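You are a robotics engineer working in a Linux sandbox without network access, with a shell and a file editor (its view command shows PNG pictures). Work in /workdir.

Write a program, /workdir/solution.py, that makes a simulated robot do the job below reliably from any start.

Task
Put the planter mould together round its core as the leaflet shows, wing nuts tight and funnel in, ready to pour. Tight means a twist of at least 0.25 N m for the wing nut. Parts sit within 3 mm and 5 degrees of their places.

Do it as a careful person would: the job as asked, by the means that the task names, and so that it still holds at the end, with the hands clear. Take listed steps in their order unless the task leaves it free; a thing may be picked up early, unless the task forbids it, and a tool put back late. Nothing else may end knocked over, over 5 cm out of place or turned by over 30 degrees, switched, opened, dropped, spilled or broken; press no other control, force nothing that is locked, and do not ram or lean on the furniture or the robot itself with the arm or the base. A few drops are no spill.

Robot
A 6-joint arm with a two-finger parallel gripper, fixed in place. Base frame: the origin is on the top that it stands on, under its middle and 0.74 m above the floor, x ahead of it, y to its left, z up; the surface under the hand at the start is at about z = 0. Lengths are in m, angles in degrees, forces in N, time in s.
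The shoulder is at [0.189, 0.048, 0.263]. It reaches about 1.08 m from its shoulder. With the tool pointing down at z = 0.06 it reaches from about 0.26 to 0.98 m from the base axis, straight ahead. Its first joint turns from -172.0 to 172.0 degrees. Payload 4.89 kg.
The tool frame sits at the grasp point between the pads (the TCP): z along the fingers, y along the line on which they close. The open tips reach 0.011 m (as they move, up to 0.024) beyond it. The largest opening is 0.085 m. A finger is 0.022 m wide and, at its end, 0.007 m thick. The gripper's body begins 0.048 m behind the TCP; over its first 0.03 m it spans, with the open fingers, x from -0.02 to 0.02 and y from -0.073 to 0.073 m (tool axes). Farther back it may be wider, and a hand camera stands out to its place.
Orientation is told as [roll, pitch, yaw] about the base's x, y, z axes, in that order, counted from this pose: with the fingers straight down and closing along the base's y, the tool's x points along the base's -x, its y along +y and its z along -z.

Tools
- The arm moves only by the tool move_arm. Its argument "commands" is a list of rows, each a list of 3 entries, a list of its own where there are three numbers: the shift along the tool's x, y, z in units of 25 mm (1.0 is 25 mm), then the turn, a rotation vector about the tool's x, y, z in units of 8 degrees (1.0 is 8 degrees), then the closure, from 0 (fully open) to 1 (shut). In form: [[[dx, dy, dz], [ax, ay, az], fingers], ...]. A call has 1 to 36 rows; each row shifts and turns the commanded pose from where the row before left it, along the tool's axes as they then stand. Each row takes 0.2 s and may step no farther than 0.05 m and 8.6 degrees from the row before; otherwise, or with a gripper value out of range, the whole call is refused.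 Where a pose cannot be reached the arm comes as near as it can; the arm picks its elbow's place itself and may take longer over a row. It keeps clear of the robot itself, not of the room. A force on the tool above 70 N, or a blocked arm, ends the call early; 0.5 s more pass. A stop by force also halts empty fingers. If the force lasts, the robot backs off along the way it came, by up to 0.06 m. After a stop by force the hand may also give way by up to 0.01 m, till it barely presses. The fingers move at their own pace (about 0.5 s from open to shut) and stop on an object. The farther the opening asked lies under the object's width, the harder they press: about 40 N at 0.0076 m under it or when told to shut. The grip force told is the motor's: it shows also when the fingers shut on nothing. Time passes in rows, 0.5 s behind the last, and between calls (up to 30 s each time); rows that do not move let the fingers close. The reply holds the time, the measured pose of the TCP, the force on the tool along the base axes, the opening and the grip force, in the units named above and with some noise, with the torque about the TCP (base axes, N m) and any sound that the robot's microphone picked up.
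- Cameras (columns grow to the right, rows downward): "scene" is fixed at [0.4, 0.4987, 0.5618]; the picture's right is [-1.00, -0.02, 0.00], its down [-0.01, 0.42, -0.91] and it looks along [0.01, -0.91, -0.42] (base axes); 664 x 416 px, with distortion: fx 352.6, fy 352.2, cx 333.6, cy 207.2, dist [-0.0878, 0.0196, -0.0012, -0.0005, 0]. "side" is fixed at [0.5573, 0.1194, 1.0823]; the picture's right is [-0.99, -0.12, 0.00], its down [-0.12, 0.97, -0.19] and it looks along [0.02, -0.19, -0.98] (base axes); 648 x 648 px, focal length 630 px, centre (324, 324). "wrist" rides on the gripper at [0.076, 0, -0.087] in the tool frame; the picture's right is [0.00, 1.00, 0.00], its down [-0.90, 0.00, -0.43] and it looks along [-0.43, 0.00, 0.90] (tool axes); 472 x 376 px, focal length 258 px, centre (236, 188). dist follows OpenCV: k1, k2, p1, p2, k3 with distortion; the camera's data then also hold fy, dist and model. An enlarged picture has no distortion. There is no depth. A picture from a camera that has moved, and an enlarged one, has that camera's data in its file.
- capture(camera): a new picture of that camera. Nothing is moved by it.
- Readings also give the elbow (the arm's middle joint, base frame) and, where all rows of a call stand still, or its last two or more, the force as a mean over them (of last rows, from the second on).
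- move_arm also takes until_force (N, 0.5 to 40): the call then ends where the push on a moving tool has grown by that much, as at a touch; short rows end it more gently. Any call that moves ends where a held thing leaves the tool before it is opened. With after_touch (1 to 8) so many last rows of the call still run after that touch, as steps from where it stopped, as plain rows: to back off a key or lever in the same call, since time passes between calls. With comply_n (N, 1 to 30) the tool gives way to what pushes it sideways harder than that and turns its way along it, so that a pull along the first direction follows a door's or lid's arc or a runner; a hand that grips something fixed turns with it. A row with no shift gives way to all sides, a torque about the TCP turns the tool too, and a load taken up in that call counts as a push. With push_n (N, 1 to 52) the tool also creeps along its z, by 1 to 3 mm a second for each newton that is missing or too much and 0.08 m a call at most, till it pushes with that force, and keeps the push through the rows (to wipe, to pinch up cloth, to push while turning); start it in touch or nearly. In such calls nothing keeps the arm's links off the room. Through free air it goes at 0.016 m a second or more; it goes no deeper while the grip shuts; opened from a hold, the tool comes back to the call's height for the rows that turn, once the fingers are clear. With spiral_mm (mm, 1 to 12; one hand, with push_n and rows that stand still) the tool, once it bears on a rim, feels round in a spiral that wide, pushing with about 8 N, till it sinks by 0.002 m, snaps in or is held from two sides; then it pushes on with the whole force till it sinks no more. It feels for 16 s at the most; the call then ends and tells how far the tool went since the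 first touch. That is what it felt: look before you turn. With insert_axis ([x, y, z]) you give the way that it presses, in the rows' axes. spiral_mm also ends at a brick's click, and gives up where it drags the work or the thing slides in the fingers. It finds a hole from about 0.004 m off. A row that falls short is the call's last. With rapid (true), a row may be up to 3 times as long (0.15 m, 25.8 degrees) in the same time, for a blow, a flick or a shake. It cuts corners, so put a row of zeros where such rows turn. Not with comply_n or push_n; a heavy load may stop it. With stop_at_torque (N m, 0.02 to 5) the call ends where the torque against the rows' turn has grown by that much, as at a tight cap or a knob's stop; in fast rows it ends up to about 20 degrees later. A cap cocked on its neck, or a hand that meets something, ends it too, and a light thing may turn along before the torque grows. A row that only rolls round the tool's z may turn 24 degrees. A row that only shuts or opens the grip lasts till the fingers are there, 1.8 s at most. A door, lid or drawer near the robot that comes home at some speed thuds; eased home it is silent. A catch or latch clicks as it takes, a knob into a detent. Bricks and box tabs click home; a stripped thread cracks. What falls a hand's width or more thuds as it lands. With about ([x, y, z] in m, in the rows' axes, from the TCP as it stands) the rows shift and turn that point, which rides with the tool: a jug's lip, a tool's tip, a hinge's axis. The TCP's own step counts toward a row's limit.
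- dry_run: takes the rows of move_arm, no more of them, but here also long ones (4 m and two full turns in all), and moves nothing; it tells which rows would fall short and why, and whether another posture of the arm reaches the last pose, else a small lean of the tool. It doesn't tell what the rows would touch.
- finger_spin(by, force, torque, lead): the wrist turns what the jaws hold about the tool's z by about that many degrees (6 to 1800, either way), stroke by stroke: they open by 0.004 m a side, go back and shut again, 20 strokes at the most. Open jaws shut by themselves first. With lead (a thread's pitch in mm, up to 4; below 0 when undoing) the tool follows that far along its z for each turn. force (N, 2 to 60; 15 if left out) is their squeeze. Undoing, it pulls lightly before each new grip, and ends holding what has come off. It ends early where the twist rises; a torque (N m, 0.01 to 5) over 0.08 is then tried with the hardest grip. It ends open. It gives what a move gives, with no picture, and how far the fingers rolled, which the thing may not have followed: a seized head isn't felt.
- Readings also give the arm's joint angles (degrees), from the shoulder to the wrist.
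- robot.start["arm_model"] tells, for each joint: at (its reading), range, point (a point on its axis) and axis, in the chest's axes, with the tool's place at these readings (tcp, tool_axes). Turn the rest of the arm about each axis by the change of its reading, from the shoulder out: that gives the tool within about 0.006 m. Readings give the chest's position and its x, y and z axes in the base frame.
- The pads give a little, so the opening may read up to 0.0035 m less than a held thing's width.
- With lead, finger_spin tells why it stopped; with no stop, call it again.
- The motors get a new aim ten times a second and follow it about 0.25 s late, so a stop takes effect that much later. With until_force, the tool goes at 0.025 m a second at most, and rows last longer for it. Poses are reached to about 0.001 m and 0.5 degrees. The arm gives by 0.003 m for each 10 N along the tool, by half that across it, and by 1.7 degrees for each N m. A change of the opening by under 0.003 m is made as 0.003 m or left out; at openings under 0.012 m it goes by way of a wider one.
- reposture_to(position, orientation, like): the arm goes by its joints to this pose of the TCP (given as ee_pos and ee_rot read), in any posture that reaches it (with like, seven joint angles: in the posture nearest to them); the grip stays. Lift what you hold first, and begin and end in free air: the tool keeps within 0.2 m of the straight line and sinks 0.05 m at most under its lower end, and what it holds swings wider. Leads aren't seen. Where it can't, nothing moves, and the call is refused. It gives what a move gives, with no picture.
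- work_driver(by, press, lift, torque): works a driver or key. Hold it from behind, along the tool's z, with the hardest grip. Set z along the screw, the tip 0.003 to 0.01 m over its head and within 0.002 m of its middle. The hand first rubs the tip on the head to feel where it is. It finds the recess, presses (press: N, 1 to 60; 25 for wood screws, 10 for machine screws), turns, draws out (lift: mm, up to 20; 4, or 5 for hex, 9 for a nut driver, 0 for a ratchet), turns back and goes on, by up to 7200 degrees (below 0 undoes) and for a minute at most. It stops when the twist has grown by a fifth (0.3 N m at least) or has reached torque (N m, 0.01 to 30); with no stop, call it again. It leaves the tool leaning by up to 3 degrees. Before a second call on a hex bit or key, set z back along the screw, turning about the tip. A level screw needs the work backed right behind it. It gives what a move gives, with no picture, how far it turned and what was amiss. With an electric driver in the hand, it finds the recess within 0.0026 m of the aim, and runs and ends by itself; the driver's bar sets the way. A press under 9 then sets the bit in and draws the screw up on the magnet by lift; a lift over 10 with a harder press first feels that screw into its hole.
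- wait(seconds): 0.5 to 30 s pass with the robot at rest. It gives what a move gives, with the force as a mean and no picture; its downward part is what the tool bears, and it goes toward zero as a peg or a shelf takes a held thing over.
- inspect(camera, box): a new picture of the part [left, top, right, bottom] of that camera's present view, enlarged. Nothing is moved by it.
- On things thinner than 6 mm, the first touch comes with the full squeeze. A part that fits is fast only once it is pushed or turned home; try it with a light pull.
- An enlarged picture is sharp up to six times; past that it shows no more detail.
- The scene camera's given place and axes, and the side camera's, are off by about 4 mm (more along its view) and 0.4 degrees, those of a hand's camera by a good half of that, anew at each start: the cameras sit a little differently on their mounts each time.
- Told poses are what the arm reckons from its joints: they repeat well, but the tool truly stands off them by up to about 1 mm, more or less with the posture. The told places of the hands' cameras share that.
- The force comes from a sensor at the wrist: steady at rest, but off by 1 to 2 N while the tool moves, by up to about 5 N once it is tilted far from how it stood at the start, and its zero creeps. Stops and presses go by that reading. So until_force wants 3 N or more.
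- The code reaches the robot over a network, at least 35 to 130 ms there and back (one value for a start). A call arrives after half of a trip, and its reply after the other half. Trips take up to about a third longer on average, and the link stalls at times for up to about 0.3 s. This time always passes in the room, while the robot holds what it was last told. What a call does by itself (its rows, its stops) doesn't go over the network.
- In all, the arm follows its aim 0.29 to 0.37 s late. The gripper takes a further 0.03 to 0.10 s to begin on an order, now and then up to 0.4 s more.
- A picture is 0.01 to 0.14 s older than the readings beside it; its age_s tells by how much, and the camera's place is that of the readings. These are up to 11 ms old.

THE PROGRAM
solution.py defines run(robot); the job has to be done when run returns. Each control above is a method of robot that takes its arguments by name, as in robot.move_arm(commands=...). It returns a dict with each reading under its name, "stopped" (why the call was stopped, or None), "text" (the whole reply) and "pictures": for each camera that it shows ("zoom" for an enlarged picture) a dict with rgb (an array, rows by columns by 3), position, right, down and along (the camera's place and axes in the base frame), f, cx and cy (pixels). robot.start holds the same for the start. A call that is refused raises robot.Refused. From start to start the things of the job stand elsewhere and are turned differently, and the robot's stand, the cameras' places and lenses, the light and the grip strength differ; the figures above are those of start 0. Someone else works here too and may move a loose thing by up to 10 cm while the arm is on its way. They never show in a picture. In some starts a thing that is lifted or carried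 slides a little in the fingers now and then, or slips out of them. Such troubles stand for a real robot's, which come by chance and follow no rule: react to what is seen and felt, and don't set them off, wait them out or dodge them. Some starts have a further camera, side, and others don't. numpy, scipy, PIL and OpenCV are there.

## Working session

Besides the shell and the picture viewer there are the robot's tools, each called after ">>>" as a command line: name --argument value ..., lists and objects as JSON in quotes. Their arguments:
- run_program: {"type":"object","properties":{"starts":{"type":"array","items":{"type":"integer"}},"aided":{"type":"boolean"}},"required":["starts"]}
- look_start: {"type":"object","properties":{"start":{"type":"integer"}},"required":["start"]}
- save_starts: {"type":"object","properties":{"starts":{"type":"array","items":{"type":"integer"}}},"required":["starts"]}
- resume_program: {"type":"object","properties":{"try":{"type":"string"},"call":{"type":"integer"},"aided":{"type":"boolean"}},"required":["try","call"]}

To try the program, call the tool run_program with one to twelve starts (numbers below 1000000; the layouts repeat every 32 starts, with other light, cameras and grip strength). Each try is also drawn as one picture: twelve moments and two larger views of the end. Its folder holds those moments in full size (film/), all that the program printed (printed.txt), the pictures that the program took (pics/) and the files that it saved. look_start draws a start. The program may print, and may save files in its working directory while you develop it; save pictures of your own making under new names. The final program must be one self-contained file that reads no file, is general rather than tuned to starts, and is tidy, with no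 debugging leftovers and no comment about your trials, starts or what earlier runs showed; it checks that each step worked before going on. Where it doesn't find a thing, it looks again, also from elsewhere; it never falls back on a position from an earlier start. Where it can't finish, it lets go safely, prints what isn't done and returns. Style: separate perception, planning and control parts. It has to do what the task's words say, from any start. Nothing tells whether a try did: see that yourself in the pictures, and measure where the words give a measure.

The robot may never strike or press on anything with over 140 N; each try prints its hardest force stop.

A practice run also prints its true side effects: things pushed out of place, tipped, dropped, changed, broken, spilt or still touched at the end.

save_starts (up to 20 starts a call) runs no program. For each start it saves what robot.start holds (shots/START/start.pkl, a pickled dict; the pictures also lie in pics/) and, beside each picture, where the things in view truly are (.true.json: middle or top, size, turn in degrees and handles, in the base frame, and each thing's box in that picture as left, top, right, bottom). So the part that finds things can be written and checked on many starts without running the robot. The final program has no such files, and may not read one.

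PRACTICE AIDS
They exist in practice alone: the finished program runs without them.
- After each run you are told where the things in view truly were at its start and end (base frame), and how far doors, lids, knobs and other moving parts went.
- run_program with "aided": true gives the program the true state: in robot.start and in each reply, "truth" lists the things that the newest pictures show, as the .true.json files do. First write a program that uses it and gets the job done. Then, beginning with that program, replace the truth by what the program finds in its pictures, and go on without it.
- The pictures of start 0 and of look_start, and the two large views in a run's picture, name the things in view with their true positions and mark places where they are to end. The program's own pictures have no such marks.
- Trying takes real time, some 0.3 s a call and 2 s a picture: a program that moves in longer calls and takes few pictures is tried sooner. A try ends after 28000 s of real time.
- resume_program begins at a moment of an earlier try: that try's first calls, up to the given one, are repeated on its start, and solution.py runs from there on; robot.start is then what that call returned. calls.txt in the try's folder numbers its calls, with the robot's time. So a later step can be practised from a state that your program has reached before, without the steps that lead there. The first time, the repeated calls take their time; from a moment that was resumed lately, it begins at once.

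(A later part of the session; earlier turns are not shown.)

View /workdir/runs/003_start0/z_leaf.png

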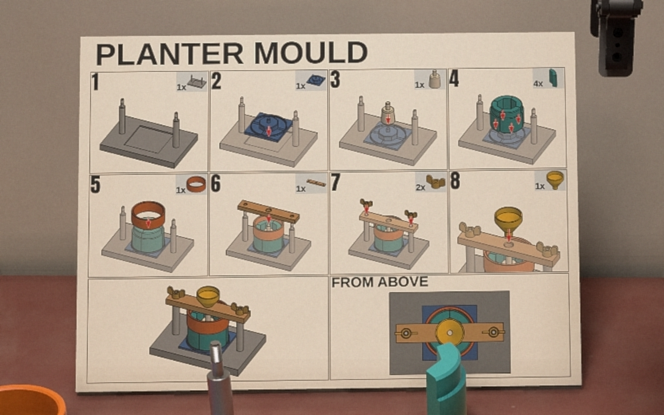

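View /workdir/runs/003_start0/z_leaf_side.png

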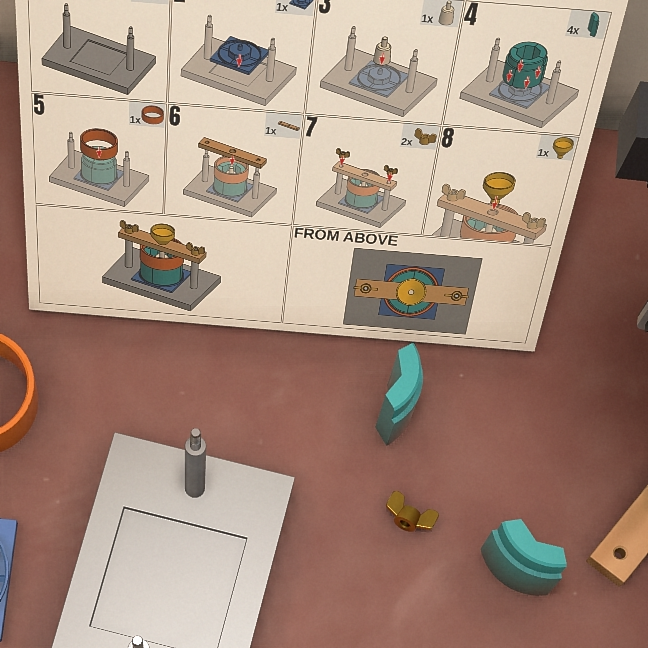

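View /workdir/runs/003_start0/z_fun.png

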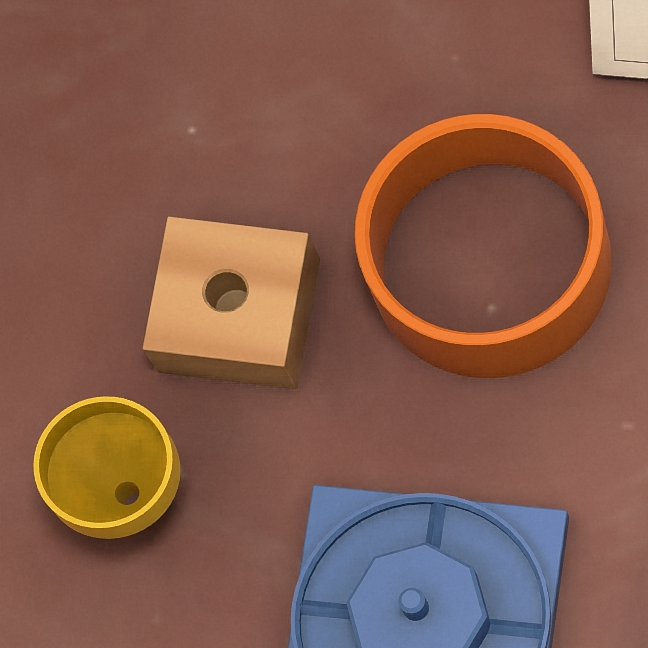

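View /workdir/runs/003_start0/z_foot.png

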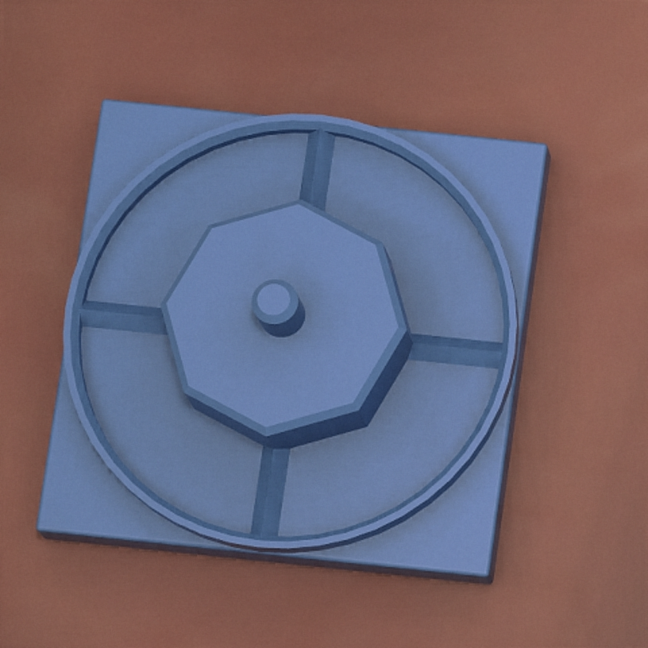

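View /workdir/runs/003_start0/z_plate.png

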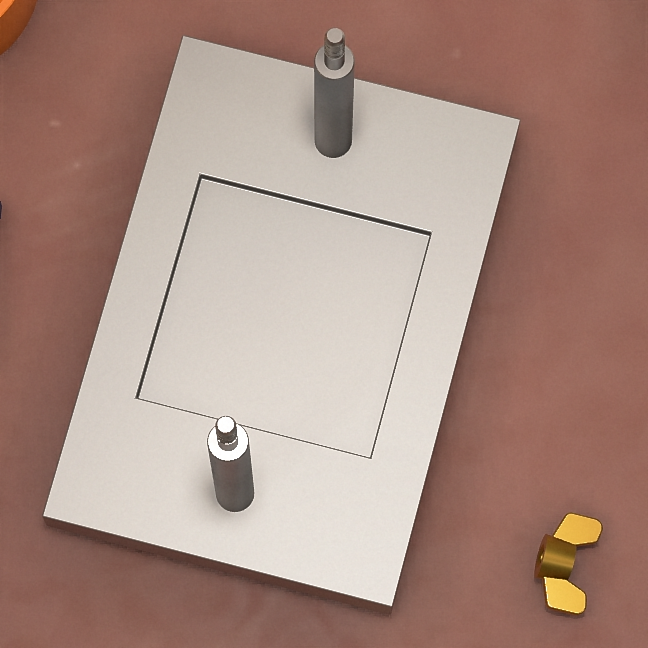

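View /workdir/runs/003_start0/z_s.png

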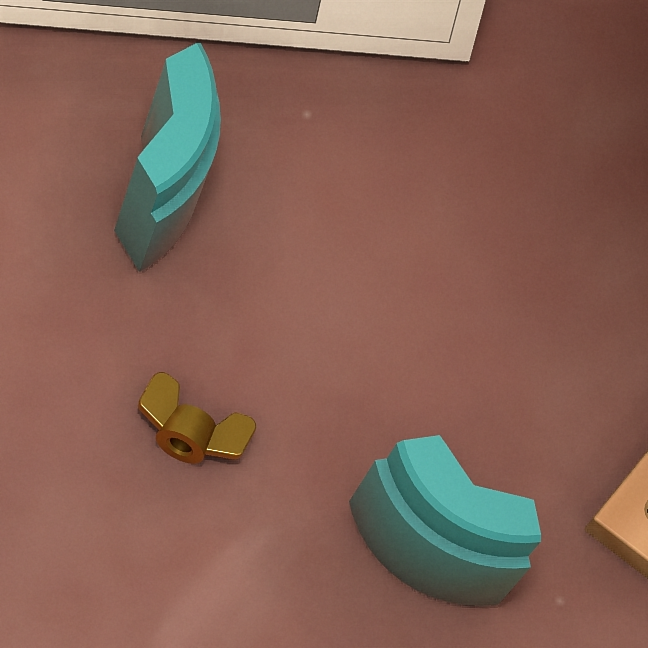

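View /workdir/runs/003_start0/z_sc1.png

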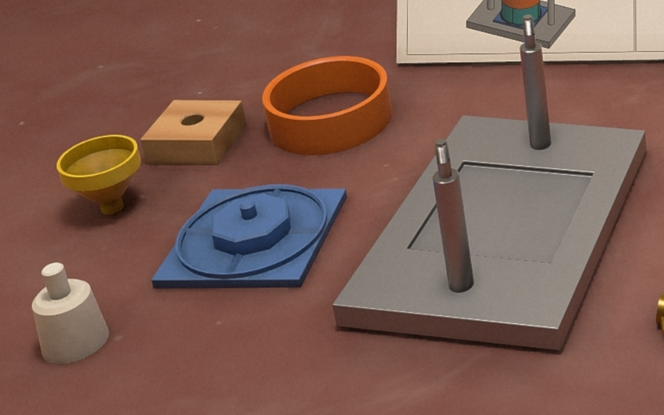

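```bash
cd /workdir; cat > t_list.py <<'E'
import json,glob,pickle,os
for s in range(32):
    th={}
    for f in sorted(glob.glob(f'shots/{s}/pics/*.true.json')):
        for t in json.load(open(f))['things']:
            th[(t['name'],tuple(t['centre']))]=t
    st=pickle.load(open(f'shots/{s}/start.pkl','rb'))
    print('==',s,list(st['pictures']),st['ee_pos'],st['ee_rot'],st['chest position'], st['pictures']['scene']['position'],st['pictures'].get('side',{}).get('position'))
    if s<6:
      for k in sorted(th):
        t=th[k];print('  ',t['name'],t['centre'],t['size'],t['yaw'],t['tilt'],t['foot_top_z'],{a:b for a,b in t.items() if a not in('name','centre','size','yaw','tilt','foot_top_z','box')})
E
python3 t_list.py
python3 - <<'E'
from PIL import Image
import os
for j in range(2):
    M=Image.new('RGB',(4*486,4*400))
    for i in range(16):
        s=j*16+i
        im=Image.open(f'/workdir/shots/{s}/pics/000_side.png').crop((0,0,648,533)).resize((486,400))
        M.paste(im,((i%4)*486,(i//4)*400))
    M.save(f'/workdir/m_side{j}.png')
E
```

```text
== 0 ['scene', 'wrist', 'side'] [0.3342, -0.352, 0.3276] [-0.1, 0.0, 0.1] [0.0002, 0.0001, 0.263] [0.4    0.4987 0.5618] [0.5573 0.1194 1.0823]
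   clamp bar [0.218, -0.342, 0.007] [0.196, 0.034, 0.014] 57.0 0 [0.0, 0.014] {}
   clamping plate [0.614, -0.204, 0.066] [0.22, 0.15, 0.133] 82.0 0 [0.0, 0.133] {}
   collar [0.789, -0.344, 0.017] [0.096, 0.096, 0.034] -177.0 0 [0.0, 0.034] {}
   core [0.866, -0.092, 0.03] [0.038, 0.038, 0.06] -7.0 0 [0.0, 0.06] {}
   foot piece [0.791, -0.193, 0.017] [0.1, 0.1, 0.033] -179.0 0 [0.0, 0.033] {}
   leaflet [0.554, -0.532, 0.133] [0.42, 0.193, 0.265] -178.0 0 [0.0, 0.265] {}
   plaster planter [0.13, -0.55, 0.026] [0.054, 0.054, 0.052] 180.0 0 [0.0, 0.052] {}
   side piece [0.211, -0.025, 0.033] [0.046, 0.046, 0.066] 162.0 0 [0.0, 0.066] {}
   side piece [0.342, -0.252, 0.033] [0.046, 0.046, 0.066] 16.0 0 [0.0, 0.066] {}
   side piece [0.426, 0.017, 0.033] [0.046, 0.046, 0.066] 2.0 0 [0.0, 0.066] {}
   side piece [0.448, -0.378, 0.033] [0.046, 0.046, 0.066] 126.0 0 [0.0, 0.066] {}
   sprue funnel [0.911, -0.227, 0.024] [0.052, 0.052, 0.048] 151.0 0 [0.0, 0.048] {}
   wing nut [0.429, -0.289, 0.008] [0.042, 0.019, 0.023] -22.0 97 [-0.003, 0.019] {}
   wing nut [0.484, -0.116, 0.008] [0.042, 0.019, 0.023] -96.0 97 [-0.003, 0.019] {}
== 1 ['scene', 'wrist', 'side'] [0.5102, -0.209, 0.3157] [-0.1, 0.0, 0.0] [0.0, 0.0, 0.2631] [ 0.4006 -0.6494  0.5615] [ 0.4109 -0.4482  1.1768]
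   clamp bar [0.72, -0.237, 0.007] [0.196, 0.034, 0.014] 141.0 0 [0.0, 0.014] {}
   clamping plate [0.476, -0.236, 0.066] [0.22, 0.15, 0.133] -120.0 0 [0.0, 0.133] {}
   collar [0.478, 0.052, 0.017] [0.096, 0.096, 0.034] -65.0 0 [0.0, 0.034] {}
   core [0.328, 0.212, 0.03] [0.038, 0.038, 0.06] -27.0 0 [0.0, 0.06] {}
   foot piece [0.309, -0.039, 0.017] [0.1, 0.1, 0.033] -30.0 0 [0.0, 0.033] {}
   leaflet [0.728, 0.085, 0.133] [0.42, 0.193, 0.265] -46.0 0 [0.0, 0.265] {}
   side piece [0.524, -0.454, 0.033] [0.046, 0.046, 0.066] 57.0 0 [0.0, 0.066] {}
   side piece [0.619, -0.402, 0.033] [0.046, 0.046, 0.066] 164.0 0 [0.0, 0.066] {}
   side piece [0.847, -0.225, 0.033] [0.046, 0.046, 0.066] -11.0 0 [0.0, 0.066] {}
   side piece [0.873, -0.441, 0.033] [0.046, 0.046, 0.066] -158.0 0 [0.0, 0.066] {}
   sprue funnel [0.437, 0.247, 0.024] [0.052, 0.052, 0.048] 99.0 0 [0.0, 0.048] {}
   wing nut [0.711, -0.342, 0.008] [0.042, 0.019, 0.023] 169.0 97 [-0.003, 0.019] {}
   wing nut [0.747, -0.46, 0.008] [0.042, 0.019, 0.023] 102.0 97 [-0.003, 0.019] {}
== 2 ['scene', 'wrist', 'side'] [0.439, -0.392, 0.3484] [0.0, -0.1, 0.0] [0.0, 0.0, 0.263] [ 0.0503 -0.6497  0.5613] [-0.089  -0.7161  1.1204]
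   clamp bar [0.392, -0.602, 0.007] [0.196, 0.034, 0.014] -96.0 0 [0.0, 0.014] {}
   clamping plate [0.131, -0.567, 0.066] [0.22, 0.15, 0.133] -169.0 0 [0.0, 0.133] {}
   collar [0.343, -0.318, 0.017] [0.096, 0.096, 0.034] -84.0 0 [0.0, 0.034] {}
   core [0.442, -0.267, 0.03] [0.038, 0.038, 0.06] -112.0 0 [0.0, 0.06] {}
   foot piece [0.214, -0.33, 0.017] [0.1, 0.1, 0.033] 105.0 0 [0.0, 0.033] {}
   funnel rest [0.36, -0.215, 0.012] [0.056, 0.056, 0.024] -90.0 0 [0.0, 0.024] {}
   leaflet [0.575, -0.547, 0.133] [0.42, 0.193, 0.265] -91.0 0 [0.0, 0.265] {}
   side piece [0.038, -0.748, 0.033] [0.046, 0.046, 0.066] 155.0 0 [0.0, 0.066] {}
   side piece [0.249, -0.715, 0.033] [0.046, 0.046, 0.066] -122.0 0 [0.0, 0.066] {}
   side piece [0.393, -0.763, 0.033] [0.046, 0.046, 0.066] -4.0 0 [0.0, 0.066] {}
   side piece [0.462, -0.834, 0.033] [0.046, 0.046, 0.066] 164.0 0 [0.0, 0.066] {}
   sprue funnel [0.462, -0.12, 0.024] [0.052, 0.052, 0.048] -66.0 0 [0.0, 0.048] {}
   wing nut [0.326, -0.485, 0.008] [0.042, 0.019, 0.023] 144.0 97 [-0.003, 0.019] {}
   wing nut [0.395, -0.444, 0.008] [0.042, 0.019, 0.023] -116.0 97 [-0.003, 0.019] {}
== 3 ['scene', 'wrist', 'side'] [0.4961, -0.3916, 0.2907] [0.0, -0.1, -0.1] [-0.0001, -0.0001, 0.2631] [ 0.0507 -0.4993  0.5616] [ 0.5704 -0.1436  1.1007]
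   clamp bar [0.612, -0.16, 0.007] [0.196, 0.034, 0.014] -28.0 0 [0.0, 0.014] {}
   clamping plate [0.452, -0.27, 0.066] [0.22, 0.15, 0.133] 56.0 0 [0.0, 0.133] {}
   collar [0.408, -0.042, 0.017] [0.096, 0.096, 0.034] -118.0 0 [0.0, 0.034] {}
   core [0.315, 0.143, 0.03] [0.038, 0.038, 0.06] 139.0 0 [0.0, 0.06] {}
   foot piece [0.324, -0.145, 0.017] [0.1, 0.1, 0.033] -53.0 0 [0.0, 0.033] {}
   side piece [0.629, -0.537, 0.033] [0.046, 0.046, 0.066] 81.0 0 [0.0, 0.066] {}
   side piece [0.67, -0.385, 0.033] [0.046, 0.046, 0.066] 36.0 0 [0.0, 0.066] {}
   side piece [0.753, -0.328, 0.033] [0.046, 0.046, 0.066] -15.0 0 [0.0, 0.066] {}
   side piece [0.922, -0.341, 0.033] [0.046, 0.046, 0.066] 163.0 0 [0.0, 0.066] {}
   sprue funnel [0.465, 0.128, 0.024] [0.052, 0.052, 0.048] 174.0 0 [0.0, 0.048] {}
   wing nut [0.649, -0.62, 0.008] [0.042, 0.019, 0.023] 85.0 97 [-0.003, 0.019] {}
   wing nut [0.845, -0.439, 0.008] [0.042, 0.019, 0.023] 87.0 97 [-0.003, 0.019] {}
== 4 ['scene', 'wrist', 'side'] [0.2857, -0.4616, 0.3479] [0.1, 0.0, 0.0] [0.0001, 0.0001, 0.2629] [ 0.0504 -0.6498  0.5612] [ 0.2009 -0.7134  1.1534]
   clamp bar [0.407, -0.553, 0.007] [0.196, 0.034, 0.014] -88.0 0 [0.0, 0.014] {}
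   clamping plate [0.173, -0.533, 0.066] [0.22, 0.15, 0.133] -12.0 0 [0.0, 0.133] {}
   collar [0.352, -0.35, 0.017] [0.096, 0.096, 0.034] -126.0 0 [0.0, 0.034] {}
   core [0.168, -0.21, 0.03] [0.038, 0.038, 0.06] 82.0 0 [0.0, 0.06] {}
   foot piece [0.168, -0.322, 0.017] [0.1, 0.1, 0.033] -91.0 0 [0.0, 0.033] {}
   funnel rest [0.36, -0.215, 0.012] [0.056, 0.056, 0.024] -90.0 0 [0.0, 0.024] {}
   leaflet [0.583, -0.527, 0.133] [0.42, 0.193, 0.265] -90.0 0 [0.0, 0.265] {}
   side piece [0.077, -0.864, 0.033] [0.046, 0.046, 0.066] -103.0 0 [0.0, 0.066] {}
   side piece [0.246, -0.801, 0.033] [0.046, 0.046, 0.066] 126.0 0 [0.0, 0.066] {}
   side piece [0.358, -0.702, 0.033] [0.046, 0.046, 0.066] 45.0 0 [0.0, 0.066] {}
   side piece [0.431, -0.86, 0.033] [0.046, 0.046, 0.066] 136.0 0 [0.0, 0.066] {}
   sprue funnel [0.527, -0.199, 0.024] [0.052, 0.052, 0.048] -30.0 0 [0.0, 0.048] {}
   wing nut [0.026, -0.698, 0.008] [0.042, 0.019, 0.023] 129.0 97 [-0.003, 0.019] {}
   wing nut [0.428, -0.777, 0.008] [0.042, 0.019, 0.023] -51.0 96 [-0.008, 0.023] {}
== 5 ['scene', 'wrist', 'side'] [0.1398, -0.4386, 0.3524] [0.0, 0.0, -0.1] [0.0, 0.0001, 0.2631] [ 0.2204 -0.6499  0.7213] [-0.0191 -0.6889  1.0884]
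   clamp bar [0.385, -0.5, 0.007] [0.196, 0.034, 0.014] -90.0 0 [0.0, 0.014] {}
   clamping plate [0.265, -0.504, 0.066] [0.22, 0.15, 0.133] -92.0 0 [0.0, 0.133] {}
   collar [0.36, -0.287, 0.017] [0.096, 0.096, 0.034] 131.0 0 [0.0, 0.034] {}
   core [0.25, -0.043, 0.03] [0.038, 0.038, 0.06] -71.0 0 [0.0, 0.06] {}
   foot piece [0.183, -0.264, 0.017] [0.1, 0.1, 0.033] -85.0 0 [0.0, 0.033] {}
   side piece [0.126, -0.609, 0.033] [0.046, 0.046, 0.066] 152.0 0 [0.0, 0.066] {}
   side piece [0.135, -0.769, 0.033] [0.046, 0.046, 0.066] 94.0 0 [0.0, 0.066] {}
   side piece [0.209, -0.824, 0.033] [0.046, 0.046, 0.066] -109.0 0 [0.0, 0.066] {}
   side piece [0.295, -0.706, 0.033] [0.046, 0.046, 0.066] 121.0 0 [0.0, 0.066] {}
   sprue funnel [0.441, -0.071, 0.024] [0.052, 0.052, 0.048] -17.0 0 [0.0, 0.048] {}
   wing nut [0.121, -0.387, 0.008] [0.042, 0.019, 0.023] -167.0 97 [-0.003, 0.019] {}
   wing nut [0.418, -0.637, 0.008] [0.042, 0.019, 0.023] -118.0 97 [-0.003, 0.019] {}
== 6 ['scene', 'wrist', 'side'] [0.3804, -0.4935, 0.301] [0.0, 0.0, 0.0] [0.0002, -0.0001, 0.2631] [ 0.05   -0.6495  0.7212] [ 0.4601 -0.393   1.4274]
== 7 ['scene', 'wrist', 'side'] [0.0981, -0.421, 0.3157] [-0.1, 0.0, -0.1] [-0.0001, 0.0001, 0.2631] [ 0.2201 -0.6498  0.7211] [ 0.0425 -0.5312  1.0508]
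== 8 ['scene', 'wrist', 'side'] [0.4541, -0.1478, 0.3538] [-0.1, 0.0, -0.2] [-0.0002, 0.0, 0.2628] [ 0.2205 -0.6491  0.5616] [ 0.3897 -0.613   1.131 ]
== 9 ['scene', 'wrist', 'side'] [0.5197, -0.1496, 0.2864] [0.0, 0.0, 0.0] [0.0002, -0.0001, 0.2629] [0.4001 0.499  0.7216] [0.777  0.2538 1.1207]
== 10 ['scene', 'wrist', 'side'] [0.2402, -0.4468, 0.2686] [0.0, 0.0, 0.0] [0.0001, 0.0, 0.263] [ 0.3998 -0.6493  0.7214] [ 0.2746 -0.4693  1.1367]
== 11 ['scene', 'wrist', 'side'] [0.528, -0.2777, 0.3153] [0.0, -0.1, -0.2] [-0.0001, -0.0, 0.2631] [ 0.0504 -0.4994  0.7215] [0.6649 0.144  1.44  ]
== 12 ['scene', 'wrist', 'side'] [0.3554, -0.2463, 0.3517] [0.0, 0.1, 0.0] [-0.0001, -0.0001, 0.263] [ 0.3996 -0.6497  0.5613] [-0.0118 -0.6553  1.116 ]
== 13 ['scene', 'wrist', 'side'] [0.4704, -0.2493, 0.2739] [0.0, 0.0, 0.1] [0.0, 0.0001, 0.2631] [0.0508 0.6493 0.5618] [ 0.5651 -0.5729  1.0771]
== 14 ['scene', 'wrist', 'side'] [0.5849, 0.0722, 0.3258] [0.0, 0.0, 0.0] [0.0, 0.0, 0.2632] [ 0.4001 -0.6492  0.7215] [ 0.3452 -0.4826  1.0399]
== 15 ['scene', 'wrist', 'side'] [0.3702, -0.3567, 0.3555] [0.0, 0.0, 0.0] [0.0002, -0.0, 0.2631] [0.4008 0.6493 0.7219] [0.5371 0.0812 1.1001]
== 16 ['scene', 'wrist', 'side'] [0.5907, 0.3282, 0.3452] [0.0, 0.0, 0.0] [-0.0025, 0.0002, 0.2631] [0.4001 0.5    0.7213] [0.4736 0.4491 1.1466]
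== 17 ['scene', 'wrist', 'side'] [0.5463, 0.0477, 0.3388] [-0.2, 0.1, 0.2] [0.0001, -0.0001, 0.2629] [ 0.2203 -0.4994  0.7214] [ 0.613  -0.1365  1.053 ]
== 18 ['scene', 'wrist', 'side'] [0.2479, -0.4901, 0.3517] [0.0, 0.0, 0.0] [-0.0001, 0.0001, 0.2631] [ 0.3997 -0.4997  0.7212] [ 0.6089 -0.5537  1.3965]
== 19 ['scene', 'wrist', 'side'] [0.4804, -0.1107, 0.2479] [0.0, 0.0, 0.1] [0.0, 0.0001, 0.2631] [ 0.0505 -0.4997  0.7214] [-0.1448 -0.5815  1.4303]
== 20 ['scene', 'wrist', 'side'] [0.6089, 0.0609, 0.3471] [0.0, 0.0, -0.1] [-0.0, -0.0, 0.2631] [ 0.4005 -0.6491  0.5616] [ 0.4679 -0.3063  1.0849]
== 21 ['scene', 'wrist', 'side'] [0.5811, -0.0564, 0.3352] [0.0, 0.0, 0.0] [-0.0, 0.0001, 0.2628] [ 0.4008 -0.6495  0.5616] [ 0.2297 -0.5266  1.0822]
== 22 ['scene', 'wrist', 'side'] [0.5635, 0.1863, 0.2487] [0.0, 0.0, 0.0] [0.0001, 0.0, 0.2629] [ 0.4003 -0.4993  0.5615] [ 0.6399 -0.2461  1.1325]
== 23 ['scene', 'wrist', 'side'] [0.4292, -0.3476, 0.3151] [-0.1, 0.0, 0.0] [-0.0001, -0.0, 0.2629] [ 0.0505 -0.6497  0.5613] [ 0.0132 -0.8328  1.0982]
== 24 ['scene', 'wrist', 'side'] [0.4989, 0.1571, 0.3282] [0.0, 0.0, 0.0] [0.0, -0.0, 0.2632] [ 0.0507 -0.4994  0.7215] [0.7047 0.1002 1.0473]
== 25 ['scene', 'wrist', 'side'] [0.032, -0.637, 0.2966] [-0.1, 0.1, 0.0] [-0.0002, 0.0001, 0.2631] [ 0.2199 -0.5001  0.7212] [ 0.1921 -0.5568  1.1555]
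== 26 ['scene', 'wrist', 'side'] [0.1141, -0.5093, 0.292] [0.0, 0.0, 0.0] [0.0001, 0.0, 0.263] [ 0.3999 -0.6496  0.7212] [ 0.5324 -0.5058  1.029 ]
== 27 ['scene', 'wrist', 'side'] [0.6332, 0.0961, 0.2626] [0.0, 0.0, 0.0] [-0.0001, -0.0001, 0.2631] [ 0.0526 -0.4996  0.7191] [0.6884 0.0258 1.0934]
== 28 ['scene', 'wrist', 'side'] [0.249, 0.4491, 0.3244] [0.0, 0.0, 0.1] [0.0001, 0.0001, 0.263] [ 0.3972 -0.6431  0.7199] [ 0.5584 -0.0207  1.1393]
== 29 ['scene', 'wrist', 'side'] [0.4452, -0.1555, 0.3006] [-0.1, 0.0, 0.0] [-0.0002, -0.0, 0.2629] [ 0.0533 -0.5006  0.5595] [ 0.7741 -0.2094  1.131 ]
== 30 ['scene', 'wrist', 'side'] [0.1582, -0.5492, 0.3035] [0.2, 0.1, 0.1] [0.0002, 0.0001, 0.2629] [ 0.3995 -0.6498  0.5613] [ 0.3657 -0.384   1.0806]
== 31 ['scene', 'wrist', 'side'] [0.5753, 0.0559, 0.2882] [0.1, 0.0, 0.0] [0.0, -0.0001, 0.2631] [0.2205 0.4992 0.5616] [0.7928 0.0246 1.0543]
```

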